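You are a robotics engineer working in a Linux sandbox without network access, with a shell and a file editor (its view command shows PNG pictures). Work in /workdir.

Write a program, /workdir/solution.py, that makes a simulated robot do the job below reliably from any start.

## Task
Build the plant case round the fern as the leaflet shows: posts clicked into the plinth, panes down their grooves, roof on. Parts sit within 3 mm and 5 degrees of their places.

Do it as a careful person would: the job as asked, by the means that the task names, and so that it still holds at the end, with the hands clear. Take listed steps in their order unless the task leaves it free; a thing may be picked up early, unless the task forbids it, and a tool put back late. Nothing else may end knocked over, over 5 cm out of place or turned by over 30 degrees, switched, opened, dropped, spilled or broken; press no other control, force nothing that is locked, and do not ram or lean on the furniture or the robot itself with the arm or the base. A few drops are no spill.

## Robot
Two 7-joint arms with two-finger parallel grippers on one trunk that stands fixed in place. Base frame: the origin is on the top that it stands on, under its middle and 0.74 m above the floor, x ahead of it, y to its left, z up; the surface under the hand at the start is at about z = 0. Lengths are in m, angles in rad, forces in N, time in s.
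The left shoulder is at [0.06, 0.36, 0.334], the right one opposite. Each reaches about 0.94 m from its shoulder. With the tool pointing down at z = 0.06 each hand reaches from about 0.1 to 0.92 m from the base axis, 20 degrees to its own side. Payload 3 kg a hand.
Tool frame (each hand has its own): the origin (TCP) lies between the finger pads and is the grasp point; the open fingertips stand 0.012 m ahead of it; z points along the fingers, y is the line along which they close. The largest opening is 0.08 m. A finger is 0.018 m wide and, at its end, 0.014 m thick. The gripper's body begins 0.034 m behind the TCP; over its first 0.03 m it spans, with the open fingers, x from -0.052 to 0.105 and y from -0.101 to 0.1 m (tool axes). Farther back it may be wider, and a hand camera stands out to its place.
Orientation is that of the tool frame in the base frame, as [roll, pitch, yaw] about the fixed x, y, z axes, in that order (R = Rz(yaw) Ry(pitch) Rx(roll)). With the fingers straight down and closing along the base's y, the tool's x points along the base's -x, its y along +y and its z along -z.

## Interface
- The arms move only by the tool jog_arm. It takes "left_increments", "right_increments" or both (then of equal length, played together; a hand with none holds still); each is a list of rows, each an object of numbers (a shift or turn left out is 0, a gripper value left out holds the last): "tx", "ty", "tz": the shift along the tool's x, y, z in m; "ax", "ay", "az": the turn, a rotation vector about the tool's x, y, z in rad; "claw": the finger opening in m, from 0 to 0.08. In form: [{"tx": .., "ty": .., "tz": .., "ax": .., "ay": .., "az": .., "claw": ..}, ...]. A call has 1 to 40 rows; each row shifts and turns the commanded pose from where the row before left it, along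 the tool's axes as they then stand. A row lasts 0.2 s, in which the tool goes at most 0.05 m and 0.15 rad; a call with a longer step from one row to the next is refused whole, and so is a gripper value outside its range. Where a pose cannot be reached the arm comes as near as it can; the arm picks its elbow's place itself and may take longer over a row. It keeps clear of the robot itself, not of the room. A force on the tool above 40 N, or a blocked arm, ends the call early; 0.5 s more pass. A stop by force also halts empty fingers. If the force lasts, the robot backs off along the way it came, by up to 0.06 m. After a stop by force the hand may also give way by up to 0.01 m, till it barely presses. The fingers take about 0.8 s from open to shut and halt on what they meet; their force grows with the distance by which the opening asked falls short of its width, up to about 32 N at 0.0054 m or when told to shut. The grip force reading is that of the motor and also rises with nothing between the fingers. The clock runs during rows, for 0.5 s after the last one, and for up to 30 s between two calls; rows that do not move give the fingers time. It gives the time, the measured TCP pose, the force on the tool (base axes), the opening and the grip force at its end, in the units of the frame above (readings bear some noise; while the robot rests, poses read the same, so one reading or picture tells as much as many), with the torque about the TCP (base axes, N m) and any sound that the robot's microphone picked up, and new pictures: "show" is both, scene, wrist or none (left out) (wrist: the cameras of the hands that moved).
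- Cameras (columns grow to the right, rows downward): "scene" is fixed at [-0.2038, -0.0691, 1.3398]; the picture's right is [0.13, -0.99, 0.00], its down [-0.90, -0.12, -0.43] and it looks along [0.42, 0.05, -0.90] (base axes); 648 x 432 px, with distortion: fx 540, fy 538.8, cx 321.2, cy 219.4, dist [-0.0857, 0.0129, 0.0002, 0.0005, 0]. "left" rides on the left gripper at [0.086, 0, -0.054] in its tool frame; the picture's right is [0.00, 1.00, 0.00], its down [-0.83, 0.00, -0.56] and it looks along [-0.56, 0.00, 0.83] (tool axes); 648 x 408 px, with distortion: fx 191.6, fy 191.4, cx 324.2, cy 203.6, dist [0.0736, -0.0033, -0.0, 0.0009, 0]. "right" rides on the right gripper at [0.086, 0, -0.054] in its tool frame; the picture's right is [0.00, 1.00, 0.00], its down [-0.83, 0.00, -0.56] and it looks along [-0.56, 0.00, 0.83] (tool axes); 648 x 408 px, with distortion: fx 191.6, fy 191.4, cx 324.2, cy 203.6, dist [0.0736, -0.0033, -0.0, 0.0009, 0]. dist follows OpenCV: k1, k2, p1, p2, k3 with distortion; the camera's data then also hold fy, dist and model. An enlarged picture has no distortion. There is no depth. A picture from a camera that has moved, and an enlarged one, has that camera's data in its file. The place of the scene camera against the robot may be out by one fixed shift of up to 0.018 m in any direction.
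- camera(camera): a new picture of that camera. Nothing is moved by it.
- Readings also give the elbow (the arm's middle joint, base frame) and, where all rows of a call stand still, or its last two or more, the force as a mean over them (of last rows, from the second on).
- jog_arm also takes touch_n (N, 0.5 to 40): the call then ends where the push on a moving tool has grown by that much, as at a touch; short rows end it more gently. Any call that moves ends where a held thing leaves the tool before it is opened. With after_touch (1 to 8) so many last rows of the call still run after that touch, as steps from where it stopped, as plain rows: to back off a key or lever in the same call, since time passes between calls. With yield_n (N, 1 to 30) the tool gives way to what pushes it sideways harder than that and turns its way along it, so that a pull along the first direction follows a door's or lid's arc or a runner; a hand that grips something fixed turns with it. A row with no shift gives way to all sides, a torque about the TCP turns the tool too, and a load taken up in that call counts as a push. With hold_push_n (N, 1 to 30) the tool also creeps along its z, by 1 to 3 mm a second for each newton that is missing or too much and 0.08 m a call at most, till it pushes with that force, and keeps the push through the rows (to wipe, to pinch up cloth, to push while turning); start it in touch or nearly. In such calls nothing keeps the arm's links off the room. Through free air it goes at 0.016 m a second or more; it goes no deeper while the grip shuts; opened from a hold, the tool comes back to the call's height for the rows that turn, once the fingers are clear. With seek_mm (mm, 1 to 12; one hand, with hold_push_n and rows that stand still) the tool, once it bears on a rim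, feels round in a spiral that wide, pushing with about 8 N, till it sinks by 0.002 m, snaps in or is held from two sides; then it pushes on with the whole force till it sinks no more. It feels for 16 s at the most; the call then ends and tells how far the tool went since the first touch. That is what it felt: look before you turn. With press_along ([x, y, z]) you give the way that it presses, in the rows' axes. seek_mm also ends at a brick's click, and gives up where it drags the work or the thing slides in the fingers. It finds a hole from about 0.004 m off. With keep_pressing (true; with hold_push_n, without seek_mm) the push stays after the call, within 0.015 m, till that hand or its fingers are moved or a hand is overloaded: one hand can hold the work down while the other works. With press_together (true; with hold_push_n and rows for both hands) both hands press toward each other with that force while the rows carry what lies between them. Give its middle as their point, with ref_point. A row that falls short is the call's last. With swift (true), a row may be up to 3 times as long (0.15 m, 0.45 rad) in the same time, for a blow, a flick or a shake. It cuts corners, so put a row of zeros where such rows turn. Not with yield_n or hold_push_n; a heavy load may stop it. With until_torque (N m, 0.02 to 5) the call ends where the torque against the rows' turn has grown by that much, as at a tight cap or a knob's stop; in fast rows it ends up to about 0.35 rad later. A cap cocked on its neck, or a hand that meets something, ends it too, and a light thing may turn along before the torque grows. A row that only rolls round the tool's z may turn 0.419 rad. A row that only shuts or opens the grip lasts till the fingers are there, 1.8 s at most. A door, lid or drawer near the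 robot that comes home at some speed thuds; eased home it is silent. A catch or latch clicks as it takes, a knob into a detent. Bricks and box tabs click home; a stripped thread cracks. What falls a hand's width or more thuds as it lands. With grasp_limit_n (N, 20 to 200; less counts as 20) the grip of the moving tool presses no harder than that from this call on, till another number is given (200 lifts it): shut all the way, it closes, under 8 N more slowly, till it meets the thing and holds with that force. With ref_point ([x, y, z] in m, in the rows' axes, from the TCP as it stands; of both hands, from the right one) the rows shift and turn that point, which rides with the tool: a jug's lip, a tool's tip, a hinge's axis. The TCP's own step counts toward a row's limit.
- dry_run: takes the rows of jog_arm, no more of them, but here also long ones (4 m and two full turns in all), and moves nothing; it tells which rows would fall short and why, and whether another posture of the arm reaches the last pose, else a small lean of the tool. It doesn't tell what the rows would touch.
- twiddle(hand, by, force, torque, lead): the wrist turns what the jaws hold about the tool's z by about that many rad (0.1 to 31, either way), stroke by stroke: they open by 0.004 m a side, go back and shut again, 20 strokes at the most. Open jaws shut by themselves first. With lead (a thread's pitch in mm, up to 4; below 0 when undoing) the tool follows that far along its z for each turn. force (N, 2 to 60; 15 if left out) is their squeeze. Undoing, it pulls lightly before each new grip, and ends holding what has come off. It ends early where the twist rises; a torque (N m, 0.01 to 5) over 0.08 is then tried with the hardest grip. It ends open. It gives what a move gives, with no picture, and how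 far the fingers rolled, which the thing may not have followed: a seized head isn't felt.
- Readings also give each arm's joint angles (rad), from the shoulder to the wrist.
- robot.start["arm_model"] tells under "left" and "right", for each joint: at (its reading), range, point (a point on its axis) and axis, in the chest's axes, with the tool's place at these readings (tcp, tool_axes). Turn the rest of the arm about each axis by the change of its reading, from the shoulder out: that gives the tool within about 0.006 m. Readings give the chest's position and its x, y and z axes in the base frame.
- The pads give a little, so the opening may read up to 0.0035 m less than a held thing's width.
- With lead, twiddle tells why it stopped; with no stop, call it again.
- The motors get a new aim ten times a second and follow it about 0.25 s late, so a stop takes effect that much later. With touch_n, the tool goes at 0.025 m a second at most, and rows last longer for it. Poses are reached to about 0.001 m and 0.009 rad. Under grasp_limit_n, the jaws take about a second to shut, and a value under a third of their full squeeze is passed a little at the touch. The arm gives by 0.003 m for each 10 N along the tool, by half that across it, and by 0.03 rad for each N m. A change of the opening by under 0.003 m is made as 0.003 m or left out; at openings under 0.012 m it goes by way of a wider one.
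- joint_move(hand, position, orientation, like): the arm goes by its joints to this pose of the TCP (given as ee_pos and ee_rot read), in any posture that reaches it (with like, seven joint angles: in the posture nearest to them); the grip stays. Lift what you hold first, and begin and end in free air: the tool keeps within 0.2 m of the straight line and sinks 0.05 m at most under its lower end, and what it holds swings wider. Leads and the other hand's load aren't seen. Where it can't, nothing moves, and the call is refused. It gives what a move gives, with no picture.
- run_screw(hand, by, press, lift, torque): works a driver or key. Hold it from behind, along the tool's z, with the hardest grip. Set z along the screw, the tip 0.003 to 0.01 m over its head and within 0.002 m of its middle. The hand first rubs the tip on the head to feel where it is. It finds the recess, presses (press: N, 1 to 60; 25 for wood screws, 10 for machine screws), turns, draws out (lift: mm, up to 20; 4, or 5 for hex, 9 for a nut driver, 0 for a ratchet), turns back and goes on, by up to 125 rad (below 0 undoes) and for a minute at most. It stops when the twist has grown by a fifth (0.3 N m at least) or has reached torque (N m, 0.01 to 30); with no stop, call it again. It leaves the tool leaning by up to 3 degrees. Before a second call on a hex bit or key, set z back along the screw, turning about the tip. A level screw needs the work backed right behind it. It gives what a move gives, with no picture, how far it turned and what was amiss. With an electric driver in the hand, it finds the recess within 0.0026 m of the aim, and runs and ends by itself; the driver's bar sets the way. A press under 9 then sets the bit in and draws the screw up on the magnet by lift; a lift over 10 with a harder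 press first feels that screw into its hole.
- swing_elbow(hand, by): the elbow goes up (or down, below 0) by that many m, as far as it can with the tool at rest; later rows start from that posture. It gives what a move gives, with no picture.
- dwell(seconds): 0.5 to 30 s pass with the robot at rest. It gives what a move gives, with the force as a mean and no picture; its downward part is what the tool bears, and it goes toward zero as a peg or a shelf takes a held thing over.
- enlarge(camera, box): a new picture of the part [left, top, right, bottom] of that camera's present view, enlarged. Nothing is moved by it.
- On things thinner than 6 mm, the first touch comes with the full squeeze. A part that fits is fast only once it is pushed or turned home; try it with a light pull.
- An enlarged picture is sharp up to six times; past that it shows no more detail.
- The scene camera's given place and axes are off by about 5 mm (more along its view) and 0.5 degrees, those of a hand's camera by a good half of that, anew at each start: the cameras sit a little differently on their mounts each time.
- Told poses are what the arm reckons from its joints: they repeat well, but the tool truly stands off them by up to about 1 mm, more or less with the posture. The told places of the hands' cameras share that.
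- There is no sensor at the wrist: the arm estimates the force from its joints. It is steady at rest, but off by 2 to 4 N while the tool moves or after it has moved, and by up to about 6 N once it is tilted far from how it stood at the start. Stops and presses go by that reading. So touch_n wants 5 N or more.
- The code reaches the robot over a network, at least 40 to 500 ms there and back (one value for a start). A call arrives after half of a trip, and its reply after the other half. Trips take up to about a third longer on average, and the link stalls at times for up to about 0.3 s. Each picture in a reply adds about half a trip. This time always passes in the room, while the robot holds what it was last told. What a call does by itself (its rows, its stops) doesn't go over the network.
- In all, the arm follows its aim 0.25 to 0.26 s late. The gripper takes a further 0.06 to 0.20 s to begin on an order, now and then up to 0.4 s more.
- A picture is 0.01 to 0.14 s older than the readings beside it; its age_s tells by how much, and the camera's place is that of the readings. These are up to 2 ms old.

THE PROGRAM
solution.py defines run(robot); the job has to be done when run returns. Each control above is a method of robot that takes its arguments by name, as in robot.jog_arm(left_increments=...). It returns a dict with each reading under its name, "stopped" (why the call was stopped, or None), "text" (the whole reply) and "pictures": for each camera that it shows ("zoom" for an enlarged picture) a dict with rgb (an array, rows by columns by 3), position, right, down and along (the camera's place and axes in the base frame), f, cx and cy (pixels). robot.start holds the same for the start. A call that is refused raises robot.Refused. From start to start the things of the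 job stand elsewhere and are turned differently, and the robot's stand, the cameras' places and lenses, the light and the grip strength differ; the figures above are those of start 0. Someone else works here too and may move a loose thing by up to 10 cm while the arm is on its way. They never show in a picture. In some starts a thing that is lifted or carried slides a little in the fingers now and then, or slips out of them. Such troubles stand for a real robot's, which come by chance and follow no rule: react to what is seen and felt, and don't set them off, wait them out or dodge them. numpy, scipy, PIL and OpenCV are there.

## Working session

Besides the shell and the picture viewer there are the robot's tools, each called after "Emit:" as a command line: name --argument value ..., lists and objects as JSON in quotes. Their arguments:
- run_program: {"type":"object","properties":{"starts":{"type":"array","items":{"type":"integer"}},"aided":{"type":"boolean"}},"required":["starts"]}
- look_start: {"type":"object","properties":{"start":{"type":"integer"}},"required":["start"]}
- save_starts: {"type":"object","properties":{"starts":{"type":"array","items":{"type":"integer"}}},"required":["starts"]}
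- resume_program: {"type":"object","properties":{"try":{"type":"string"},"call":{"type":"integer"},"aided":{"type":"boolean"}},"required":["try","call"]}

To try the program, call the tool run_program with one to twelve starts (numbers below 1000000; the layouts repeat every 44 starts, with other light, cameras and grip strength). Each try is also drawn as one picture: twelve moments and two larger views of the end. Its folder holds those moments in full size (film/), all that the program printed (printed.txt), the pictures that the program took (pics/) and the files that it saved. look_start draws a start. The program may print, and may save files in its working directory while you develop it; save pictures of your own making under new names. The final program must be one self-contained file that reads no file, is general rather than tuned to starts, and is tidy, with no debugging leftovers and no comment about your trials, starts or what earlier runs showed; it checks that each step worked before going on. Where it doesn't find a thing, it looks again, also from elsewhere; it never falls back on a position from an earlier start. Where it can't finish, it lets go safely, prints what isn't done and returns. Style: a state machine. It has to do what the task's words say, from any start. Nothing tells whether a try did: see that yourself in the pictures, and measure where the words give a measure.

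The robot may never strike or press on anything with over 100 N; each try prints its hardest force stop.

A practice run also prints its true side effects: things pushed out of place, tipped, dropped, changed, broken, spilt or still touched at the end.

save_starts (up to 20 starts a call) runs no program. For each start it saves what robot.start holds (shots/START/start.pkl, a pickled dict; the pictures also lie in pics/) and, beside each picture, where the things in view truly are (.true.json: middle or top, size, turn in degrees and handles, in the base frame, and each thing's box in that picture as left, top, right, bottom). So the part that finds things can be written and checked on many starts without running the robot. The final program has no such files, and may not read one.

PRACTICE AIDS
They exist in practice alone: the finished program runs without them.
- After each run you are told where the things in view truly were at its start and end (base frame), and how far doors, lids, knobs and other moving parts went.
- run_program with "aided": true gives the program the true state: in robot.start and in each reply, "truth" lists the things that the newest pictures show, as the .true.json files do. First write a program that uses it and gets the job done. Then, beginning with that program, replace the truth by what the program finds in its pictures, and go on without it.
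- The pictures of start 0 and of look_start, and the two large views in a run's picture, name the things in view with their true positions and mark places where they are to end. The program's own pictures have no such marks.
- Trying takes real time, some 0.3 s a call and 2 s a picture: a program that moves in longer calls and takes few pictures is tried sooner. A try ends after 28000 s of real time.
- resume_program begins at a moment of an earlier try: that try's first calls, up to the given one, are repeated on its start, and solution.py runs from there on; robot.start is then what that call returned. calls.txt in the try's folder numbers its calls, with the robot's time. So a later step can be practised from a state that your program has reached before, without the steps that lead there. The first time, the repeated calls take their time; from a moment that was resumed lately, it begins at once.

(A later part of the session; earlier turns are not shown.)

```bash
cd /workdir && cat dev/m3_parts.py
```

```text
# ---------------------------------------------------------------- the parts

@dataclass(eq=False)
class Grip:
    pose: np.ndarray    # of the tool, in the part's frame
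    width: float        # of what the fingers hold
    cost: float = 0.0
    squeeze: float = 200
    skew: float = 0.0   # the hand comes turned by this much, and the closing fingers turn the part
    play: tuple = None  # if it is not the usual one for the part

    @property
    def open_pose(self):
        return self.pose @ upright((0, 0, 0), self.skew * DEG)


@dataclass(eq=False)
class Kind:
    """A kind of part. Its frame has the origin under its middle and z along its height."""
    name: str
    shape: Shape
    tiers: list         # boxes that cover it, the widest first: half length, half width, height
    period: int         # degrees about z after which it is the same again
    marks: np.ndarray
    rests: list         # the ways in which it may stand
    least_merit: float  # of its colours' score times its edges' support, seen from afar
    grips: list
    opening: float      # of the fingers round it
    seats: list         # in the plinth's frame
    depth: float        # how far it sinks into a seat
    rise: float         # how far over a seat it is brought at first
    vantage: tuple = (0.0, 0.006)       # how far back from a seat's mouth, and how far over it, both are seen well
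    play: tuple = (2, 0.4, 2, 0.7, 3, 0.7)      # doubt of how it sits in the fingers: mm and degrees, in the tool's axes
    slips: list = ()            # the swings (degrees) and slides between the pads that the hand's camera can tell apart
    falls: list = ()            # the ways in which it may lie after a fall
    spare_grips: list = ()      # grips with which it can only be laid aside

    @property
    def size(self):
        return np.max(self.tiers, 0)

    @property
    def corners(self):
        x, y, z = self.size
        return np.array(list(product((-x, x), (-y, y), (0, z))))

    @property
    def balls(self):
        """Middles of balls of BALL radius that fill it."""
        halves = np.maximum(self.size * [1, 1, 0.5] - 0.01, 0)
        spans = [np.linspace(-half, half, 1 + int(np.ceil(half / 0.014))) for half in halves]
        return np.array(list(product(*spans))) + UP * self.size[2] / 2


BALL = 0.016
LYING = turn(EY * 90 * DEG)
FERN = Kind(
    "fern", fern_shape(), [(0.0275, 0.0275, 0.051), (0.0245, 0.0245, 0.101)], 15, FERN_MARKS,
    rests=[frame(UP * 0.004), frame(UP * PLINTH_TOP)] + turned(frame(UP * 0.028, LYING), 360, 15), least_merit=0.09,
    grips=[Grip(hand_down(UP * 0.042, 0, tilt * DEG), 0.0542, cost, 20) for tilt, cost in ((65, 0.0), (61, 1.5), (72, 2.0))]
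    + [Grip(hand_down(UP * height, 0, tilt * DEG), 0.049, 12, 20)
       for height, tilt in ((0.076, 0), (0.081, 22), (0.083, 42))],
    opening=0.074, seats=[frame(UP * PLINTH_TOP)], depth=0.0076, rise=0.075, play=(0.03, 0.01, 0.03, 0.01, 0.05, 0.01),
    spare_grips=[Grip(hand_down(UP * height, 0, tilt * DEG) @ upright(-EZ * back, roll), width, cost)
                 for height, tilt, back, width, cost in ((0.042, 100, 0, 0.0542, 0), (0.02, 100, 0, 0.0495, 1),
                                                         (0.02, 128, 0, 0.0495, 1), (0.042, 90, 0.007, 0.0542, 3))
                 for roll in (0, np.pi)])


def lying_grip(height, tilt, cost, skew=0.0, spare=0.002):
    """A grip on a lying post that keeps the fingertips off the bench."""
    back = 0.012 * abs(np.sin(tilt * DEG)) + 0.009 * abs(np.cos(tilt * DEG)) - 0.009 + spare
    pose = hand_down([np.sign(tilt) * back, 0, height], 0, tilt * DEG)
    return Grip(pose, 0.018, cost, skew=skew, play=(0.25, 0.6, 0.25, 0.8, 0.1, 0.8))


FLAT_GRIP = lying_grip(0.126, -45, 8)
POST = Kind(
    "post", post_shape(), [(0.009, 0.009, POST_HEIGHT)], 90, POST_MARKS, rests=[frame(UP * 0.01)], least_merit=0.2,
    grips=[Grip(hand_down(UP * height, 0, tilt * DEG), 0.018, cost) for height, tilt, cost in (
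        (0.122, 0, 0.5), (0.122, 20, 0), (0.124, 40, 0.5), (0.135, 25, 3), (0.135, 45, 3.5), (0.124, -25, 4))]
    + [FLAT_GRIP, lying_grip(0.11, -52, 9)],
    opening=0.04, seats=[frame([*SOCKET * corner, PLINTH_TOP - PEG_HEIGHT]) for corner in CORNERS], depth=PEG_HEIGHT, rise=0.17,
    play=(0.25, 0.6, 0.25, 0.8, 1.3, 0.8),
    falls=[rest for height in (0.012, 0.025) for rest in turned(frame([-0.08, 0, height], LYING), 180, 4)],
    spare_grips=[lying_grip(height, tilt, 30 * abs(height - 0.08) + abs(skew) / 8 + 300 * spare, skew, spare)
                 for spare, skew, height, tilt in product((0.002, 0.008), (0, -28, 28), (0.08, 0.125, 0.028), (-90, 90))])
LONG_PANE, SHORT_PANE = (Kind(
    name, pane_shape(half), [(half, 0.004, PANE_HEIGHT)], 180, pane_marks(half),
    rests=turned(frame(UP * BOARD), 180, 5), least_merit=0.15,
    grips=[Grip(hand_down([0.0545 - half, 0, 0.107]), 0.004)],      # under the rail, where the camera sees the pane's end
    opening=0.024, seats=[upright((side * x, side * y, PLINTH_TOP), yaw) for side in (1, -1)],
    depth=POST_HEIGHT - PEG_HEIGHT, rise=0.18, vantage=(0.009, 0.015), slips=[(swing, 0) for swing in range(-32, 33, 8)])
    for name, half, x, y, yaw in (("long pane", 0.0745, 0, SOCKET[1], 0), ("short pane", 0.0545, SOCKET[0], 0, 90 * DEG)))
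ROOF = Kind(
    "roof", roof_shape(),
    [(0.094 - 0.0125 * k, 0.074 - 0.014 * k, 0.018 + 0.008 * k) for k in range(5)] + [(0.012, 0.012, 0.076)],
    180, ROOF_MARKS,
    rests=turned(frame(UP * BOARD), 180, 4), least_merit=0.15,
    grips=[Grip(hand_down(UP * 0.065, yaw * DEG), 0.022, cost)      # the camera best sees past its long side
           for yaw, cost in ((90, 0), (50, 6), (130, 6), (0, 8))],
    opening=0.05, seats=[frame(UP * POST_HEIGHT)], depth=0.007, rise=0.052, vantage=(0.035, 0.015),
    slips=[(0, 0), (-7, 0), (7, 0), (0, 0.006), (0, 0.012)], falls=turned(frame(UP * 0.154), 180, 4))
PANES = (LONG_PANE, SHORT_PANE)
RACKS = {POST: ((0.03, 0.03), 0.027), **dict.fromkeys(PANES, ((0.042, 0.015), 0.037))}      # half sizes, height
BOARD_HALF = (0.16, 0.15)
BOARD_BEYOND = {(POST,): 0.105, PANES: -0.0365}     # how far a board's middle lies beyond the middle of the row on it
KINDS = [FERN, POST, LONG_PANE, SHORT_PANE, ROOF]       # in the leaflet's order


def room_taken(kind, pose, margin=0.0):
    """Upright blocks that cover a part."""
    level = upright(pose[:3, 3] * [1, 1, 0], np.arctan2(*pose[1::-1, np.argmin(np.abs(pose[2, ::2])) * 2]))
    blocks = []
    for x, y, z in kind.tiers:
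        corners = carry(inverse(level) @ pose, list(product((-x, x), (-y, y), (0, z))))
        low, high = corners.min(0), corners.max(0)
        blocks.append(block(level @ frame((low + high) / 2), (high - low)[:2] / 2, high[2], radius=margin))
    return blocks


def board_under(row, beyond):
    """The board that carries a row of parts, as a block without top or bottom."""
    middles = np.array([part.middle for part in row])
    along = np.linalg.svd(middles - middles.mean(0))[2][0]
    yaw = wrap(np.arctan2(along[1], along[0]), 90 * DEG)
    return block(upright(middles.mean(0), yaw) @ frame(EX * beyond), BOARD_HALF, 1, -1)


def doubt(across, up, lean, spin):
    return np.array([across, across, up, lean * DEG, lean * DEG, spin * DEG])


def nearest_turn(kind, pose, like):
    """Of the poses in which the part looks as it does at this one, the one that is nearest to another."""
    twist = yaw_of(inverse(pose) @ like)
    return pose @ upright((0, 0, 0), twist if kind is FERN else twist - wrap(twist, kind.period * DEG))


def standoff(tool):
    """From where the hand comes to a grip, and where it goes from it: from the side if it lies that flat."""
    return tool @ frame(-EZ * 0.06) if lean_of(tool) < 125 * DEG else shifted(tool, UP * 0.07)


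@dataclass
class Way:
    """How the hand gets to a part at a pose, and away with it; or back the other way."""
    cost: float
    index: int = 0              # which of the poses it serves
    pose: np.ndarray = None     # of the part, turned as the grip needs it
    posture: np.ndarray = None  # where the way begins


LIFT = 0.05     # a part is drawn up this far from where it was taken


def hand_fits(tool, opening, blocks):
    """Whether the hand has room at a pose, with its fingers closing about level and not pointing up."""
    balls = hand_balls(opening)
    free = block_distance(carry(tool, balls[:, :3]), blocks) - balls[:, 3]
    return tool[2, 2] < 0.1 and abs(tool[2, 1]) < 0.55 and free.min() > -0.002


def best_way(arm, kind, grip, poses, blocks, rise=None, extra=None, **how):
    """The cheapest way for an arm to take a part from one of the poses or, from a rise above it, to put it there."""
    options = [(k, pose @ upright((0, 0, 0), yaw * DEG)) for k, pose in enumerate(poses) for yaw in range(0, 360, kind.period)]
    options = [(k, pose) for k, pose in options if hand_fits(pose @ grip, kind.opening, blocks)]
    if not options:
        return Way(np.inf)
    ways = [[shifted(pose @ grip, UP * (rise or LIFT)), pose @ grip, standoff(pose @ grip)] for _, pose in options]
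    costs, postures = arm.postures([way[::-1] for way in ways] if rise else ways, blocks, kind.opening, NO_LOAD, **how)
    costs += [10 * abs(way[1][2, 1]) + (extra[k] if extra else 0) for way, (k, _) in zip(ways, options)]
    best = np.argmin(costs)
    return Way(costs[best], *options[best], postures[best])


class Part(Body):
    def __init__(self, kind, pose):
        super().__init__(kind.shape, pose)
        self.kind, self.seat, self.origin = kind, None, pose
        self.flat = False       # it lies with its whole length on a level surface
        self.taken = None       # its pose in the hand, by the grip and by what was felt since
        self.play = None        # the doubt of that

    @property
    def middle(self):
        return carry(self.pose, UP * self.kind.size[2] / 2)

    @property
    def lies(self):
        return lean_of(self.pose) > 30 * DEG

    @property
    def fallen(self):
        return lean_of(self.origin) > 30 * DEG

    @property
    def may_lean(self):
        """A fern on the plinth may stand with one edge on the ring."""
        return self.kind is FERN and not self.lies and self.pose[2, 3] > 0.015

    @property
    def surroundings(self):
        return carry(self.pose, self.kind.corners * [1.2, 1.2, 1 + 0.3 * self.lies] - UP * 0.015 * self.lies)

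    def has_room_for(self, grip, blocks):
        return any(hand_fits(self.pose @ upright((0, 0, 0), yaw * DEG) @ grip.open_pose, self.kind.opening, blocks)
                   for yaw in range(0, 360, self.kind.period))

    def square_up(self):
        """A lying post has two faces upright, and one that lies flat is level."""
        axis = unit(self.pose[:3, 2] * [1, 1, not self.flat])
        side = unit(np.cross(UP, axis))
        pose = frame(self.middle - axis * POST_HEIGHT / 2, np.c_[np.cross(side, axis), side, axis])
        self.pose = nearest_turn(POST, pose, self.pose)

    def guesses(self):
        """The poses in which it would look much the same from afar."""
        if self.may_lean:
            leans = [frame(rotation=turn(15 * DEG * np.array(axis))) for axis in round_about(1, 0)]
            return [self.pose] + [self.pose @ frame(UP * 0.04) @ lean @ frame(-UP * 0.037) for lean in leans]
        if self.kind is not POST or self.lies:
            return [self.pose]
        return [self.pose @ upright((0, 0, 0), twist * DEG) for twist in (0, -30, 30)]

    def locate(self, views, guesses, others=(), scales=(1, 0.4)):
        """Fits the loose part to the views, from the best of the guesses."""
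        kind = self.kind
        if self.lies:
            spread = doubt(0.004, 0.002, 0.3, 5) if self.flat else doubt(0.004, 0.004, 6, 5)
        elif kind in (FERN, ROOF):
            spread = doubt(0.004, 0.004, 4 if self.may_lean else 1.5, 0 if kind is FERN else 5)
        else:
            spread = doubt(0.004, 0.0015, 0.7, 10 if kind is POST else 5)
        bodies = [Body(kind.shape, guess) for guess in guesses]
        for body, scale in product(bodies, scales):
            body.doubt = scale * spread
            FIT(Fit(views, [body], others).run())
        best = max(bodies, key=lambda body: body.support)
        self.pose, self.support = nearest_turn(kind, best.pose, self.pose), best.support
        if kind is POST and self.lies:
            ends = [self.pose, self.pose @ frame(UP * (POST_HEIGHT + PEG_HEIGHT), turn(EY * np.pi))]
            self.pose = max(ends, key=lambda pose: self.peg_evidence(views, pose))

    def peg_evidence(self, views, pose):
        """Only its peg tells one end of a post from the other."""
        peg = Body(peg_shape(), pose, doubt(0.0003, 0.0003, 0.3, 0.3))
        peg.shape.edges = peg.shape.edges[peg.shape.edges[..., 2].min(1) < 0.001]
        Fit(views, [peg], [Body(self.shape, pose)]).run()
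        return peg.seen * (peg.support - 0.2)

    def slide_along(self, view, slides):
        """How far along itself a pane that is seen end on stands from its pose: the most edge found tells."""
        bodies = [Body(self.shape, self.pose @ frame(EX * slide), doubt(0.0024, 0.0009, 0.7, 1)) for slide in slides]
        for body in bodies:
            Fit([view], [body]).run()
        return (inverse(self.pose) @ max(bodies, key=lambda body: body.seen * (body.support - 0.2)).pose)[0, 3]

    def locate_in_hand(self, view):
        """Fits the held part to a view. Between the pads it may have slid down or swung, but no more than that."""
        if not self.kind.slips:
            self.pose = self.taken
            return
        change = self.pose @ inverse(self.taken)
        guesses = [frame(change[:3, 3] * [1, 0, 1], turn(EY * turn_of(change[:3, :3])[1])) @ self.taken]
        guesses += [frame(rotation=turn(EY * swing * DEG)) @ self.taken @ frame(-UP * slide) for swing, slide in self.kind.slips]
        bodies = [Body(self.shape, guess, self.play, held=True) for guess in guesses]
        for body in bodies:
            Fit([view], [body]).run()
        bodies[0].support += 0.02
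        self.pose = max(bodies, key=lambda body: body.support).pose
```

```bash
cd /workdir && sed -n 1,380p dev/m4_job.py
```

```text
# ---------------------------------------------------------------- the job

STATIONS = [((0.34, 0.33, 0.34), 22), ((0.46, 0.25, 0.36), 38), ((0.33, 0.06, 0.34), 15)]     # left hand: place, tilt
NEAR_STATION = ((0.25, 0.2, 0.34), 45)      # sees the bench beside the robot's foot
UNKNOWN = [block(frame([0.36, 0, 0]), (0.2, 0.55), 0.24)]
HOVER = 0.004           # a part is lined up this far over its seat's mouth
TIGHT = -0.004          # the least room for a short move; the balls round the hand are a little generous
FEELS = [(0, 0), (0, 0), (1, 0), (-1, 0), (0, 1), (0, -1), (2, 0), (-2, 0),
         (1, 1), (-1, -1), (1, -1), (-1, 1), (3, 0), (-3, 0)]       # mm, ahead and across
MOST_TROUBLES = 12      # with one part


def leaflet_blocks(x, y, half):
    """Steps that cover the leaflet, which leans back from its foot at x."""
    return [block(frame([x + 0.1 + LEAFLET_SLOPE * low, y, 0]), (0.11, half), low + 0.03) for low in np.arange(0, 0.26, 0.03)]


def corner_blocks(x, y):
    """The two walls and the tall plant, by the middle of the row of panes in that corner."""
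    return [block(frame([x + 0.81, 0, 0]), (0.5, 2), 2), block(frame([0, y - 0.8, 0]), (2, 0.5), 2),
            block(frame([x + 0.247, y + 0.86, 0]), (0, 0), 0.6, radius=0.125)]


def tools_block(y):
    """The low things on the left, which begin at y."""
    return block(frame([0.28, y + 0.3, 0]), (0.55, 0.3), 0.1)


class Job:
    """The state machine: each state is a method that returns the next one."""

    def __init__(self, robot):
        self.robot, self.reply = robot, robot.start
        self.arms = [Arm(self, hand) for hand in ("left", "right")]
        self.columns = [arm.chain.column for arm in self.arms]
        self.eyes = {arm: View(robot.start["pictures"][arm.hand], arm) for arm in self.arms}
        self.leaflet = leaflet_blocks(0.49, 0, 0.3)     # the nearest that it may be, till it is seen
        self.row = np.array([0.355, -0.225])            # the same for the middle of the row of panes
        self.plinth = None
        self.loose, self.built, self.racks, self.boards, self.calibrated = [], [], [], [], []
        self.arm = self.part = self.grip = None
        self.seating = True
        self.troubles = self.misses = 0
        self.tried = Counter()      # for each arm and grip, what counts against it for the present part
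        self.width = 0.0            # the opening with which the held part was gripped
        self.fast = False           # it has been felt to sit in its seat, or sticks there
        self.slipped = False        # it has slipped from its grip
        self.surveyed = False       # the plinth has been looked for since the part was taken
        self.case_views = []        # of the plinth, taken for a part that hides it
        self.random = np.random.default_rng(0)

    def run(self):
        state = self.begin
        while state:
            try:
                state = state()
            except (Trouble, self.robot.Refused, ValueError, IndexError) as trouble:        # the last two: a failed fit
                print("%s: %s" % (state.__name__, trouble))
                self.troubles += 1
                if state == self.give_up:
                    return
                state = self.recover if self.troubles < MOST_TROUBLES else self.give_up

    # ------------------------------------------------------------ helpers

    def call(self, name, **arguments):
        reply = getattr(self.robot, name)(**arguments)
        self.reply = {**self.reply, **reply}
        if "snap" in (reply.get("heard") or "") and self.holds() and self.part.kind is POST:
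            self.fast = True
        if "left the tool" in (reply.get("stopped") or ""):
            self.slipped = True
        return reply

    def again(self, why, state):
        """Goes back to a state that needs no new look round, unless that has been done too often."""
        if self.troubles + 1 >= MOST_TROUBLES:
            raise Trouble(why)
        print(why)
        self.troubles += 1
        return state

    @property
    def room(self):
        """What stands round the work. The hand may go among the tools only to fetch what has fallen there."""
        tools = max([self.row[1] + 0.84] + [part.origin[1, 3] + 0.2 for part in self.loose + [self.part] if part and part.fallen])
        return self.leaflet + corner_blocks(*self.row) + [tools_block(tools), BEHIND] + CAMERA_MAST

    def other(self, arm):
        return self.arms[arm is self.arms[0]]

    def open_seats(self, kind):
        return [seat for seat in kind.seats if not any(part.seat is seat for part in self.built)]

    def room_built(self, margin=0.0):
        return [one for part in self.built for one in room_taken(part.kind, self.plinth.pose @ part.seat, margin)]

    def obstacles(self, without=None):
        if self.plinth is None:
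            return self.room + UNKNOWN
        blocks = self.room + self.racks + [block(self.plinth.pose, PLINTH_HALF, PLINTH_TOP)] + self.room_built()
        return blocks + [one for part in self.loose if part is not without for one in room_taken(part.kind, part.pose)]

    def go(self, arm, posture, blocks):
        """One arm works at a time; the other waits high up."""
        idle = self.other(arm)
        if np.abs(idle.posture - PARKED).max() > 0.15:
            idle.travel(PARKED, blocks)
        arm.travel(posture, blocks)

    def look(self, arm, points=None):
        """A new picture from the hand's camera, enlarged to show the points."""
        if points is not None:
            eye = self.eyes[arm]
            pixels = eye.pixels(carry(inverse(arm.pose @ inverse(eye.tool) @ eye.camera), points))
            low, high = np.clip(pixels.min(0), 0, eye.size), np.clip(pixels.max(0), 0, eye.size)
            share = max(1 / 6, ((high - low + 16) / eye.size).max())
            if share < 0.85:
                corner = np.clip((low + high - share * eye.size) / 2, 0, (1 - share) * eye.size)
                box = np.r_[corner, corner + share * eye.size].astype(int).tolist()
                return View(self.call("enlarge", camera=arm.hand, box=box)["pictures"]["zoom"], arm)
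        return View(self.call("camera", camera=arm.hand)["pictures"][arm.hand], arm)

    def look_aslant(self, shifts, points):
        """A view from the first of these places near by that has room, if any has. The hand comes back."""
        arm, start = self.arm, self.arm.aim
        rooms = np.minimum([arm.room_along([shifted(start, shift)], self.obstacles()) for shift in shifts], 0.02)
        if rooms.max() < 0:
            return []
        arm.move(shifted(start, shifts[rooms.argmax()]), touch_n=12)
        view = self.look(arm, points)
        arm.move(start)
        return [view]

    def look_sideways(self, points):
        return self.look_aslant([self.arm.aim[:3, :3] @ [0, side * 0.05, -0.02] for side in (-1, 1)], points)

    def case(self, spread, pose=None):
        """The plinth with what is built on it, as one body that stands level."""
        shape = plinth_shape()
        for part in self.built:
            shape.add(part.shape, part.seat, edges=part.kind is POST)
        pose = self.plinth.pose if pose is None else pose
        return Body(shape, upright(pose[:3, 3], yaw_of(pose)), doubt(spread, 0.0005, 0.15, spread * 500))

    def case_corners(self):
        top = POST_HEIGHT if len(self.built) > 1 else PLINTH_TOP
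        return carry(self.plinth.pose, [(*np.multiply(PLINTH_HALF, corner), z) for corner in CORNERS for z in (0, top)])

    def floor_under(self, poses, balls, without):
        """For a part at these poses: the height of the one level surface that is under it (or nan), and the room round it."""
        points = np.array([carry(pose, balls) for pose in poses])
        edge = block_distance(points, self.boards) if len(self.boards) == len(BOARD_BEYOND) else 0 * points[..., 0]
        floor = np.where(edge.min(1) > 0.018, 0, np.where(edge.max(1) < -0.008, BOARD, np.nan))
        return floor, block_distance(points, self.obstacles(without) + self.columns).min(1)

    def free_places(self, rest, balls, margin, tools):
        """Some poses in which a part, resting in this way, has a level place to itself, with room for the hand's poses."""
        poses = [upright((x, y, 0), yaw * DEG) @ rest
                 for x, y, yaw in product(np.arange(0.14, 0.5, 0.025), np.arange(-0.5, 0.51, 0.025), range(0, 360, 45))]
        floor, room = self.floor_under(poses, balls, self.part)
        order = self.random.permutation(len(poses))
        free = [shifted(poses[k], UP * floor[k]) for k in order if floor[k] >= 0 and room[k] > margin]
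        blocks = self.obstacles(self.part) + self.columns + [ROUND_MAST]
        return list(islice((pose for pose in free if all(hand_fits(pose @ tool, 0.04, blocks) for tool in tools)), 24))

    def bed_down(self, part):
        """Puts right what is known of a lying post without a picture."""
        if part.kind is POST and part.lies:
            (floor,), (room,) = self.floor_under([part.pose], POST.balls, part)
            part.flat = abs(part.middle[2] - 0.009 - floor) < 0.008 and room > 0.008 and abs(part.pose[2, 2]) < 0.14
            part.square_up()

    def holds(self):
        if self.part is None or not self.part.held or self.slipped:
            return False
        return max(0.4 * self.width, self.width - 0.003) < self.arm.opening < self.width + 0.007

    # ------------------------------------------------------------ looking round

    def begin(self):
        for arm in self.arms:
            arm.move(frame([0.43, arm.pose[1, 3], 0.38], arm.aim[:3, :3]), 0.04)
        return self.survey

    def survey(self):
        """Looks over the bench from several places, and finds the plinth and the parts that are still to go in."""
        views, blocks = [], self.room + UNKNOWN
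        for arm in self.arms:
            if arm is self.arm and self.holds():
                continue
            for (x, y, z), tilt in STATIONS + [NEAR_STATION] * bool(self.troubles):
                elsewhere = self.random.uniform(-1, 1, 3) * [0.04, 0.06, 0.01] * bool(self.troubles)
                place = [x, y if arm.hand == "left" else -y, z] + elsewhere
                ways = [[hand_down(place, yaw * DEG, tilt * DEG)] for yaw in (0, -20, 20)]
                with suppress(NoWay):
                    self.go(arm, arm.choose(ways, blocks, np.array([0, 1, 1]))[1], blocks)
                    views.append(self.look(arm))
        if len(views) < 2:
            raise Trouble("the arms cannot look round")
        survey = Survey(views)
        if self.plinth is None:
            self.find_leaflet(survey)
        self.find_case(survey)
        if self.holds():
            self.surveyed = True
            return self.carry_over
        if len(self.calibrated) < len(self.arms):
            self.find_parts(survey)
            for arm in self.arms[::-1]:
                if arm not in self.calibrated:
                    self.calibrate(arm)
            survey = Survey(views)
        self.find_parts(survey)
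        if any(map(self.missing, KINDS)) and not self.troubles:
            raise Trouble("some part is not to be seen")
        return self.approach

    def find_leaflet(self, survey):
        nearby = [block(frame(), (0.44, 1), 1)] + [block(frame([0, y, 0]), (1, 0.4), 1) for y in (-0.6, 0.6)]
        score, pose = survey.find(LEAFLET_MARKS, [frame()], taken=nearby)[0]
        if score > 0.6:
            poses = [shifted(pose, EY * y) for y in np.arange(-0.1, 0.1, CELL)]
            pose = max(poses, key=lambda pose: survey.score(LEAFLET_ENDS, pose))
            self.leaflet = leaflet_blocks(pose[0, 3], pose[1, 3], LEAFLET_HALF + 0.02)

    def find_case(self, survey):
        """Finds the plinth by its own marks and those of what stands on it."""
        standing = [part for part in self.built if part.kind in (FERN, POST)]
        marks = np.vstack([PLINTH_MARKS] + [np.c_[carry(part.seat, part.kind.marks[:, :3]), part.kind.marks[:, 3:] * [1, 0.3]]
                                            for part in standing])
        if self.plinth is None:
            poses = [survey.find(marks, turned(frame(), 180, 3))[0][1]]
        else:
            rests = [upright((0, 0, 0), yaw_of(self.plinth.pose) + twist * DEG) for twist in range(-60, 61, 3)]
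            poses = [self.plinth.pose, survey.find(marks, rests)[0][1]]
        cases = [self.case(0.003, pose) for pose in poses]
        for case in cases:
            Fit(survey.nearest_views(case.pose[:3, 3]), [case]).run()
            TRACE('case', case, survey.score(marks, case.pose))
        case = max(cases, key=lambda case: case.support)
        if case.support < 0.15:
            raise Trouble("the plinth is not to be seen")
        self.plinth = Body(plinth_shape(), upright(case.pose[:3, 3] * [1, 1, 0], yaw_of(case.pose)))

    def missing(self, kind):
        return len(self.open_seats(kind)) - sum(part.kind is kind for part in self.loose)

    def find_parts(self, survey):
        """Colours tell where a part may be, and its edges whether it is there. Fallen parts are sought last."""
        self.built = [part for part in self.built
                      if part.kind is not FERN or survey.score(FERN.marks, self.plinth.pose @ part.seat) > 0.15]
        self.loose, taken = [], self.room_built(0.004) + self.leaflet[:1]
        for fallen, kinds in product((False, True), ([ROOF], [POST], PANES, [FERN])):
            ranked = []
            for kind in filter(self.missing, kinds):
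                count = self.missing(kind) + 2 * len(kinds) + 7 * fallen
                for score, pose in survey.find(kind.marks, kind.falls if fallen else kind.rests, count, taken):
                    if score > 0.4:
                        part = Part(kind, pose)
                        part.locate(survey.nearest_views(part.middle), part.guesses(), scales=(0.8,))
                        TRACE('found', score, part)
                        ranked.append((score * part.support, part))
            for merit, part in sorted(ranked, key=lambda pair: -pair[0]):
                overlap = (block_distance(carry(part.pose, part.kind.balls), taken) < 0.004).mean()
                least = part.kind.least_merit * (0.7 if fallen and self.arm else 1)
                if self.missing(part.kind) and merit > least and (part.kind is ROOF or overlap < 0.1):
                    self.loose.append(part)
                    taken = taken + room_taken(part.kind, part.pose, 0.004)
        if not self.built:
            self.racks = [block(part.pose, *RACKS[part.kind]) for part in self.loose if part.kind in RACKS]
            rows = {beyond: [part for part in self.loose if part.kind in kinds] for kinds, beyond in BOARD_BEYOND.items()}
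            self.boards = [board_under(row, beyond) for beyond, row in rows.items() if len(row) > 2]
            if len(rows[BOARD_BEYOND[PANES]]) > 2:
                self.row = np.median([part.middle[:2] for part in rows[BOARD_BEYOND[PANES]]], 0)
        for part in self.loose:
            self.bed_down(part)

    def calibrate(self, arm):
        """Rolls the hand over the plinth: the three views tell how the camera truly sits on it."""
        above = self.plinth.pose[:3, 3] + UP * 0.15
        ways = [[hand_down(above, (middle + roll) * DEG) for roll in (110, 0, -110)] for middle in range(-60, 61, 30)]
        self.go(arm, arm.choose(ways, self.obstacles())[1], self.obstacles())
        views = [self.look(arm, self.case_corners())]
        for _ in range(2):
            arm.move(arm.aim @ upright((0, 0, 0), -110 * DEG))
            views.append(self.look(arm, self.case_corners()))
        for spread in (0.005, 0.002):
            case = self.case(spread)
            arm.mount = arm.mount @ Fit(views, [case], mount_doubt=MOUNT_UNKNOWN * spread / 0.005).run().mount_change
            self.plinth.pose = case.pose
        TRACE('calibrated', arm.hand, case, arm.mount)
        if case.support < 0.3:
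            arm.mount = np.eye(4)
            raise Trouble("the plinth is not where it was seen")
        self.calibrated.append(arm)

    # ------------------------------------------------------------ taking a part

    def asides(self, kind):
        """Where a part may be laid for a new grip: the fern on the plinth, a post on a free piece of the bench."""
        if kind is FERN:
            return [self.plinth.pose @ upright((0.062 * a, -0.048 * b, PLINTH_TOP + 0.0275), b * 90 * DEG) @ frame(rotation=LYING)
                    for a, b in CORNERS]
        return self.free_places(frame([-POST_HEIGHT / 2, 0, 0.009], LYING), kind.balls, 0.035, [FLAT_GRIP.pose])

    def plan(self, kind, parts, grips, targets, rise):
        """The cheapest arm, part, grip and way with which one of the parts gets to one of the targets."""
        for how in (dict(tries=16), dict(tries=64, room=-0.001)):
            least, best = np.inf, None
            for grip, arm in product(grips, self.arms):
                cost = grip.cost + self.tried[arm, grip]
                if cost < least and any(part.has_room_for(grip, self.obstacles(part) + self.columns) for part in parts):
                    cost += best_way(arm, kind, grip.pose, targets, self.obstacles(parts[0]), rise, near=HOME, **how).cost
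                    for part in parts:
                        if cost < least:
                            way = best_way(arm, kind, grip.open_pose, [part.pose], self.obstacles(part), **how)
                            if cost + way.cost < least:
                                least, best = cost + way.cost, (arm, part, grip, way)
            if best:
                TRACE('plan', kind.name, best[0].hand, least, best[2].pose)
                return best
        return None

    def plan_seating(self, kind, parts):
        return self.plan(kind, parts, kind.grips, [self.plinth.pose @ seat for seat in self.open_seats(kind)], kind.rise)

    def plan_taking(self, kind, parts):
        """A plan to seat one of the parts or, failing that, to lay one aside."""
        plan = self.plan_seating(kind, [part for part in parts if part.flat or not (kind is POST and part.lies)])
        self.seating = plan is not None
        return plan or parts and kind.spare_grips and self.plan(kind, parts, kind.spare_grips, self.asides(kind), LIFT)

    def approach(self):
        """Brings the hand up to the next part; one that lies, or is astray on the plinth, comes first if it can."""
        kind = next((kind for kind in KINDS if self.open_seats(kind)), None)
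        if kind is None:
            return self.finish
        parts = [part for part in self.loose if part.kind is kind]
        if not parts:
            raise Trouble("no %s is to be seen" % kind.name)
        astray = [part for part in parts if part.lies or np.linalg.norm((part.pose - self.plinth.pose)[:2, 3]) < 0.125]
        plan = self.plan_taking(kind, astray) or self.plan_taking(kind, [part for part in parts if part not in astray])
        if not plan:
            self.tried.clear()
            self.part = next((part for part in parts if part.lies), None)
            if self.part:
                return self.push
            raise Trouble("no arm can take the %s" % kind.name)
        self.arm, self.part, self.grip, way = plan
        self.part.pose = way.pose
        self.tried[self.arm, self.grip] += 1.5
        self.arm.grip(kind.opening)
        try:
            self.go(self.arm, way.posture, self.obstacles())
        except NoWay as trouble:
            self.tried[self.arm, self.grip] = np.inf
            return self.again(str(trouble), self.approach)
        return self.sight

    def pushes(self, part, blocks):
        """Ways, backwards, in which the shut fingers push a lying part, and nothing else, to where a grip has room."""
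        balls, own = carry(part.pose, part.kind.balls), room_taken(part.kind, part.pose)
        least = [min(block_distance(balls, [one]).min(), 0.012) - 0.008 for one in blocks]
        for heading, length in product(range(0, 360, 20), (0.06, 0.1, 0.14)):
            way, across = turn(UP * heading * DEG).T[:2]
            swept = balls + np.linspace(0, length, 9)[:, None, None] * way
            moved = Part(part.kind, shifted(part.pose, length * way))
            if (any(block_distance(swept, [one]).min() < room for one, room in zip(blocks, least))
                    or not any(moved.has_room_for(grip, blocks) for grip in part.kind.spare_grips[:6])):
                continue
            for share in (0, -0.4, 0.4):
                line = part.middle + share * np.ptp(balls @ across) * across - np.arange(0, 0.15, 0.002)[:, None] * way
                near = line[block_distance(line, own) < 0.009]
                touch = (near[-1] if len(near) else line[0]) + UP * 0.012
                for yaw, tilt in product(range(0, 360, 30), (0, 25, -25, 50, -50)):
                    start = hand_down(touch - 0.009 * way, yaw * DEG, tilt * DEG)
                    end = shifted(start, (length + 0.009) * way)
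```

```bash
cd /workdir && sed -n 380,760p dev/m4_job.py
```

```text
                    end = shifted(start, (length + 0.009) * way)
                    if hand_fits(start, 0, blocks + own) and hand_fits(end, 0, blocks):
                        yield [shifted(end, UP * 0.07), end, start, shifted(start, UP * 0.07)]

    def push(self):
        """Pushes a lying part out of a place in which no grip has room."""
        part, boards = self.part, [board[:6] + [0, BOARD] for board in self.boards]
        ways = list(self.pushes(part, self.obstacles(part) + self.columns + boards))
        ways = [ways[k] for k in self.random.permutation(len(ways))[:60]]
        choices = [(arm, *arm.postures(ways, self.obstacles(part), 0.0, room=-0.001)) for arm in self.arms if ways]
        if not any(np.isfinite(costs).any() for _, costs, _ in choices):
            raise Trouble("no arm can take the %s" % part.kind.name)
        self.arm, costs, postures = min(choices, key=lambda choice: choice[1].min())
        _, end, start, _ = ways[costs.argmin()]
        self.arm.grip(0.0)
        self.go(self.arm, postures[costs.argmin()], self.obstacles())
        if self.arm.move(start, 0.01, touch_n=6):
            self.arm.move(end, 0.005, touch_n=8)
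            self.arm.move(shifted(self.arm.aim, 0.01 * unit((start - end)[:3, 3]) + UP * 0.01))
        self.part = None
        raise Trouble("the %s lay too tight for a grip" % part.kind.name)

    def sight(self):
        """Measures the part from close by, till the hand stands right before it."""
        arm, part, kind = self.arm, self.part, self.part.kind
        others = [other for other in self.loose if other is not part]
        aslant = self.look_sideways(part.surroundings) if kind in PANES or part.lies or part.may_lean else []
        for attempt in range(4):
            views = aslant + [self.look(arm, part.surroundings)]
            part.locate(views, [part.pose] if attempt else part.guesses(), others)
            self.bed_down(part)
            TRACE('sight', part)
            if part.support < (0.24 if kind is POST and part.lies else 0.3):
                raise Trouble("the %s is not where it was seen" % kind.name)
            tool = part.pose @ self.grip.open_pose
            distance, angle = gap(arm.pose, standoff(tool))
            if angle > 45 * DEG or arm.room_along([standoff(tool), tool], self.obstacles(part)) < TIGHT:
                return self.again("the %s has to be taken in another way" % kind.name, self.approach)
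            if not arm.move(standoff(tool), touch_n=10):
                raise Trouble("the hand met something before the %s" % kind.name)
            if distance < 0.006 and angle < 6 * DEG:
                break
        return self.take

    def take(self):
        """Closes the fingers on the part and lifts it, unless it stands in a seat already."""
        arm, part, kind = self.arm, self.part, self.part.kind
        tool = part.pose @ self.grip.open_pose
        if not any(arm.move(tool, 0.01, touch_n=8) for _ in range(2)):
            if self.seating or gap(arm.pose, tool)[0] > 0.01:       # a shallow grip will do for laying it aside
                raise Trouble("the hand met something at the %s" % kind.name)
            arm.lift(0.001)
        self.width = arm.grip(0.0, self.grip.squeeze)
        if abs(self.width - self.grip.width) > min(0.003, 0.6 * self.grip.width):
            raise Trouble("the fingers did not close on the %s" % kind.name)
        if part in self.loose:
            self.loose.remove(part)
            part.origin = part.pose
        part.held, self.misses = True, 0
        self.fast = self.slipped = self.surveyed = False
        part.pose = part.taken = shifted(inverse(self.grip.pose), (inverse(arm.aim) @ tool)[:3, 3])
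        part.play = np.multiply(self.grip.play or kind.play, [0.001] * 3 + [DEG] * 3)
        arm.load = np.c_[carry(part.pose, kind.balls), np.full(len(kind.balls), BALL)]
        for part.seat in self.open_seats(kind):
            if kind is POST and gap(self.over_seat(0), part.origin)[0] < 0.005:
                return self.click
        if not arm.lift(LIFT, 0.0125) or not self.holds():
            raise Trouble("the %s did not come up" % kind.name)
        return self.carry_over

    def way_down(self, pose):
        return best_way(self.arm, self.part.kind, inverse(self.part.pose), [pose], self.obstacles(), LIFT, tries=48)

    def put_down(self, way):
        """Sets the held part down by touch, and lets go of it."""
        arm, part = self.arm, self.part
        if np.isinf(way.cost):
            raise Trouble("there is no place to put the %s down" % part.kind.name)
        self.go(arm, way.posture, self.obstacles())
        arm.lift(0.02 - LIFT, 0.005, touch_n=10)
        arm.lift((way.pose - arm.pose @ part.pose)[2, 3] - 0.012, 0.004, touch_n=5)
        self.let_go()
        self.loose.append(part)
        self.bed_down(part)

    def lay_aside(self):
        """Lays the part down in such a way that it can be taken anew with a better grip."""
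        kind = self.part.kind
        self.tried.clear()
        ways = {Part(kind, pose): self.way_down(pose) for pose in self.asides(kind)}
        places = sorted((place for place in ways if np.isfinite(ways[place].cost)), key=lambda place: ways[place].cost)
        plan = places and self.plan_seating(kind, places)
        if not plan:
            return self.again("there is no place to lay the %s aside" % kind.name, self.lay_aside)
        self.put_down(ways[plan[1]])
        return self.again("the %s is laid aside for a new grip" % kind.name, self.approach)

    def regrip(self):
        """Stands a pane that has shifted on its lower edge, loosens the fingers, and moves them along it to the right place."""
        arm, part, kind = self.arm, self.part, self.part.kind
        self.rise_or_sink((0.08, 0.04), 0.01, 10)
        reach = kind.balls * [1 + 0.05 / kind.size[0], 1, 1]
        part.pose = part.taken
        arm.load[:, :3] = carry(part.pose, reach - UP * 0.02)
        tools = [tool for slide in np.linspace(-0.06, 0.06, 5) for tool in turned(shifted(self.grip.pose, EX * slide), 360, 180)]
        places = self.free_places(frame(), reach, 0.02, tools)
        way = best_way(arm, kind, self.grip.pose, places, self.obstacles(), 0.09, tries=32)
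        if np.isinf(way.cost):
            raise Trouble("there is no place to stand the %s" % kind.name)
        self.go(arm, way.posture, self.obstacles())
        self.level_out((way.pose @ self.grip.pose)[2, 3] + 0.006)
        part.pose = shifted(way.pose, (arm.aim - way.pose @ self.grip.pose)[:3, 3] * [1, 1, 0])
        part.held, arm.load = False, NO_LOAD
        arm.grip(0.013)
        for slides in (np.arange(-0.04, 0.065, 0.008), np.arange(-0.024, 0.025, 0.008), [0]):
            arm.move(shifted(part.pose @ self.grip.pose, UP * 0.015), 0.005)
            slide = part.slide_along(self.look(arm, part.surroundings), slides)
            TRACE('regrip', slide)
            part.pose = part.pose @ frame(EX * slide)
        return self.take

    def level_out(self, height):
        """Presses the held pane down till the hand is this high. One that bears on a corner is rolled over that."""
        arm, side = self.arm, 1
        for _ in range(12):
            arm.lift(height - arm.aim[2, 3], 0.005, touch_n=12)
            start = arm.aim
            if not self.holds():
                break
            if start[2, 3] < height + 0.003:
                return
            arm.move(shifted(start, min(0.008, start[2, 3] - height) * (3 * side * arm.ahead - UP)), 0.005, touch_n=12)
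            if arm.aim[2, 3] > start[2, 3] - 0.003:
                side = -side
        if not self.holds() or arm.aim[2, 3] > height + 0.01:
            raise Trouble("the %s does not stand on its edge" % self.part.kind.name)

    # ------------------------------------------------------------ seating a part

    def carry_over(self):
        """Carries the part to above a seat, and sees how it now sits in the hand. The far seats come first."""
        if not self.seating:
            return self.lay_aside
        arm, part, kind, seats = self.arm, self.part, self.part.kind, self.open_seats(self.part.kind)
        poses = [self.plinth.pose @ seat for seat in seats]
        nearness = [-3 * np.linalg.norm(pose[:2, 3] - arm.chain.points[0, :2]) for pose in poses]
        way = best_way(arm, kind, inverse(part.pose), poses, self.obstacles(), kind.rise, nearness, tries=64, room=-0.001)
        if np.isinf(way.cost):
            raise Trouble("the %s cannot be brought to a seat" % kind.name)
        part.seat = seats[way.index]
        try:
            self.go(arm, way.posture, self.obstacles())
        except NoWay as trouble:
            self.get_clear()
            return self.again(str(trouble), self.carry_over)
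        behind = [UP * rise - 0.09 * arm.ahead for rise in (0, 0.06, 0.12)]
        self.case_views = self.look_aslant(behind, self.case_corners()) if kind is FERN else []     # it hides the plinth
        self.measure_both(0.003, closely=False)
        return self.line_up

    def measure_both(self, spread, closely=True):
        """Measures the case and the held part in the same pictures."""
        arm, part, kind = self.arm, self.part, self.part.kind
        if not self.holds():
            raise Trouble("the %s is no longer in the hand" % kind.name)
        views = [self.look(arm, np.vstack([self.case_corners(), carry(arm.pose @ part.pose, kind.corners)]))]
        part.locate_in_hand(views[0])
        if closely and kind not in (FERN, ROOF):
            ends = [(side * kind.size[0], 0, 0) for side in (-1, 1)]
            ends = np.array([carry(pose, ends) for pose in (self.over_seat(kind.depth), arm.pose @ part.pose)])
            near = ends[:, np.argmax(ends[0] @ arm.pose[:3, 0])]
            views.append(self.look(arm, np.vstack([near + 0.015 * way for way in np.vstack([np.eye(3), -np.eye(3)])])))
        case = self.plinth
        for scale in (1, 0.4):
            case = self.case(spread * scale, case.pose)
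            part.doubt = part.play * scale * (0.6 if kind.slips else 0.6 + 0.4 * min(self.misses, 5))
            FIT(Fit(self.case_views + views, [case, part]).run())
        if kind is POST and part.support < 0.3 and self.misses % 12 < 8:        # then the grip is the better guide
            part.pose = part.taken
        arm.load[:, :3] = carry(part.pose, kind.balls)
        TRACE('both', case, part)
        if case.support > (0.28 if closely else 0.2):
            self.plinth.pose = case.pose
        elif case.seen > 5 and not self.surveyed:
            raise Trouble("the case is not where it was seen")

    def over_seat(self, height):
        """The pose of the held part at this height over its seat."""
        seat = shifted(self.plinth.pose @ self.part.seat, UP * height)
        return nearest_turn(self.part.kind, seat, self.arm.pose @ self.part.pose)

    def height(self):
        """How far the held part is from sitting home."""
        return (self.arm.pose @ self.part.pose - self.over_seat(0))[2, 3]

    def vantage(self):
        """The pose near the seat's mouth in which the held part is measured against it."""
        back, above = self.part.kind.vantage
        return shifted(self.over_seat(self.part.kind.depth + above), -back * self.arm.ahead)

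    def line_up(self):
        """Brings the part near its seat's mouth, by sight."""
        arm, part = self.arm, self.part
        for least in (0.3, 0.36, 0.36, 0.36):       # the first view is from afar, and shows less of a pane's edges
            if part.kind in PANES and (part.support < least or self.misses > 3):
                return self.again("the %s has shifted in the fingers" % part.kind.name, self.regrip)
            if arm.room_along([self.vantage() @ inverse(part.pose)], self.obstacles(), NO_LOAD) < TIGHT:
                raise Trouble("there is no room to line the %s up" % part.kind.name)
            if not arm.steer(part.pose, self.vantage()):
                return self.after_touch()
            self.measure_both(0.001)
            distance, angle = gap(arm.pose @ part.pose, self.vantage())
            if distance < 0.003 and angle < 1.2 * DEG and (part.kind not in PANES or part.support > 0.36):
                break
        return self.enter

    def after_touch(self):
        """A post that touches early may have slid down in the fingers and be in its socket all the same."""
        may_be_in = self.part.kind is POST and self.height() < POST.depth + MOST_SLIDE
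        return self.click if may_be_in else self.back_out

    def enter(self):
        """Feels whether the part goes into its seat's mouth; after a miss it is tried a little to one side."""
        arm, part, kind = self.arm, self.part, self.part.kind
        aside = 0.001 * np.array(FEELS[self.misses % len(FEELS)]) @ [arm.ahead, np.cross(UP, arm.ahead)]
        target = shifted(self.over_seat(kind.depth + HOVER), aside)
        if not arm.steer(part.pose, target):
            return self.after_touch()
        arm.settle(part.pose, target)
        TRACE('hover', part, (arm.pose @ part.pose - target)[:3, 3] * 1000)
        arm.lift(max(kind.depth - 0.01, -0.004) - self.height(), 0.002, touch_n=6)
        TRACE('entered', kind.depth - self.height())
        if not self.holds():
            return self.release
        if kind is POST:
            on_rim = self.height() > kind.depth - 0.0035 and self.misses % 3 != 2
            return self.back_out if on_rim else self.click
        if kind in PANES:
            part.locate_in_hand(self.look(arm, carry(arm.pose @ part.pose, kind.corners)))
            TRACE('in mouth', part)
            if gap(arm.pose @ part.pose, self.over_seat(0))[1] > 2.5 * DEG:
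                return self.back_out
        return self.lower if self.height() < kind.depth - 0.0035 else self.back_out

    def lower(self):
        """Lets the part down till it bears on its seat. Rubbing on the way may pass for a touch, so it pushes on."""
        arm, kind = self.arm, self.part.kind
        for _ in range(4):
            if self.height() > 0.008 and self.holds():
                arm.lift(0.005 - self.height(), 0.005, touch_n=12)
        for _ in range(2):
            if self.height() > 0.002 and self.holds():
                arm.lift(-min(self.height(), 0.01) - 0.004, 0.002, touch_n=7)
        TRACE('lowered', self.height())
        self.fast = self.holds() and self.height() < (0.03 if kind in PANES else kind.depth / 2)
        return self.release if self.fast or not self.holds() else self.back_out

    def click(self):
        """Presses the post till it snaps in. If it does not, the height at which it stands tells how far it has slid."""
        arm, part = self.arm, self.part
        for force in (18, 26, 32):
            if self.fast or not self.holds():
                return self.release
            if arm.lift(-0.016, 0.002, touch_n=force):
                return self.back_out
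        TRACE('pressed', self.height())
        if self.height() > POST.depth + 0.003:
            part.pose = part.taken = part.taken @ frame(UP * (POST.depth - self.height()))
        return self.back_out

    def draw_up(self, height):
        """Lifts the held part with a light pull, and tells whether it came. The first stop may be a false one."""
        goal = shifted(self.arm.aim, UP * height)
        return any(self.arm.move(goal, height / 8, touch_n=force) for force in (6, 8))

    def back_out(self):
        """Draws the part up for a new try. One that is fast is let go and looked at; so is the fern, which hides its foot."""
        kind = self.part.kind
        self.misses += 1
        if self.fast or (kind is FERN and self.misses > 2):
            return self.release
        rise = max(0.004, kind.depth + kind.vantage[1] - 0.005 - self.height())
        self.fast = not (self.draw_up(0.008) and self.draw_up(rise))
        if self.fast:
            return self.release
        if self.misses % 6 == 0:
            raise Trouble("the %s does not go in" % kind.name)
        return self.line_up

    def let_go(self):
        arm, part = self.arm, self.part
        part.pose, part.held, arm.load = arm.pose @ part.pose, False, NO_LOAD
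        arm.grip(part.kind.opening)
        arm.move(standoff(arm.aim), 0.02)

    def release(self):
        self.let_go()
        return self.check

    def check(self):
        """Looks whether the part sits in its seat."""
        arm, part, kind = self.arm, self.part, self.part.kind
        part.pose = nearest_turn(kind, self.plinth.pose @ part.seat, part.pose)
        both = np.vstack([self.case_corners(), carry(part.pose, kind.corners)])
        views = self.look_sideways(both) if kind is FERN else []
        views += [self.look(arm, both), self.look(arm, carry(part.pose, kind.corners))]
        if kind is FERN and not self.fast:
            part.locate(views, part.guesses())
        for scale in (1, 0.4):
            case = self.case(0.002 * scale)
            part.doubt = scale * doubt(0.001, 0.002, 1 if kind in (FERN, ROOF) else 0.4, 0 if kind is FERN else 0.7)
            FIT(Fit(views, [case, part]).run())
            self.plinth.pose = case.pose
        seat = nearest_turn(kind, case.pose @ part.seat, part.pose)
        distance, angle = gap(part.pose, seat)
        TRACE('check', case, part, inverse(seat) @ part.pose)
        self.part = None
        if part.support < 0.3:
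            raise Trouble("the %s is not to be seen in its seat" % kind.name)
        if self.fast if kind is POST else distance < 0.003 and angle < (4 if kind is FERN else 2.5) * DEG:
            self.built.append(part)
            self.tried.clear()
            self.troubles = 0
            return self.approach
        self.loose.append(part)
        return self.again("the %s does not sit well" % kind.name, self.approach)

    # ------------------------------------------------------------ trouble and the end

    def rise_or_sink(self, heights, step, touch):
        """Moves the hand up or down by the first of the heights for which it has room."""
        arm, blocks = self.arm, self.obstacles(self.part)
        room = min(0.0, arm.room_along([arm.pose], blocks, NO_LOAD)) + TIGHT
        for height in heights:
            if arm.room_along([shifted(arm.pose, UP * height)], blocks, NO_LOAD) > room:
                return arm.lift(height, step, touch_n=touch)

    def get_clear(self):
        """Eases down what has slipped and still hangs in the fingers, opens them, and draws the hand up."""
        arm, part = self.arm, self.part
        if part and not self.holds():
            if part.held and arm.opening > 0.6 * self.width:
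                self.rise_or_sink((-0.16, -0.12, -0.08, -0.06, -0.04, -0.02), 0.005, 5)
            part.held, arm.load = False, NO_LOAD
            arm.grip(max(arm.opening, part.kind.opening))
        left = (0.42 if self.holds() else 0.34) - arm.pose[2, 3]
        self.rise_or_sink([height for height in (left, 0.1, 0.05) if 0 < height <= left], 0.02, 12)

    def recover(self):
        if self.holds() and self.fast:
            return self.release
        if self.arm:
            self.get_clear()
            if self.arm.pose[2, 3] < 0.3:
                self.arm.travel(PARKED, self.obstacles())
        return self.survey

    def give_up(self):
        """Puts a held part back where it was taken from, and draws the hands away."""
        print("not done:", ", ".join(kind.name for kind in KINDS for _ in self.open_seats(kind)))
        if self.arm:
            with suppress(Trouble, self.robot.Refused):
                if self.holds() and self.fast:
                    self.let_go()
                self.get_clear()
                if self.holds():
                    self.put_down(self.way_down(self.part.origin))
            with suppress(Trouble, self.robot.Refused):
                if self.holds():
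                    self.arm.lift(-self.arm.pose[2, 3], 0.01, touch_n=8)
                    self.let_go()
                self.arm.travel(PARKED, self.obstacles())

    def finish(self):
        self.arm.travel(PARKED, self.obstacles())
        print("the case is built")


def run(robot):
    Job(robot).run()
```

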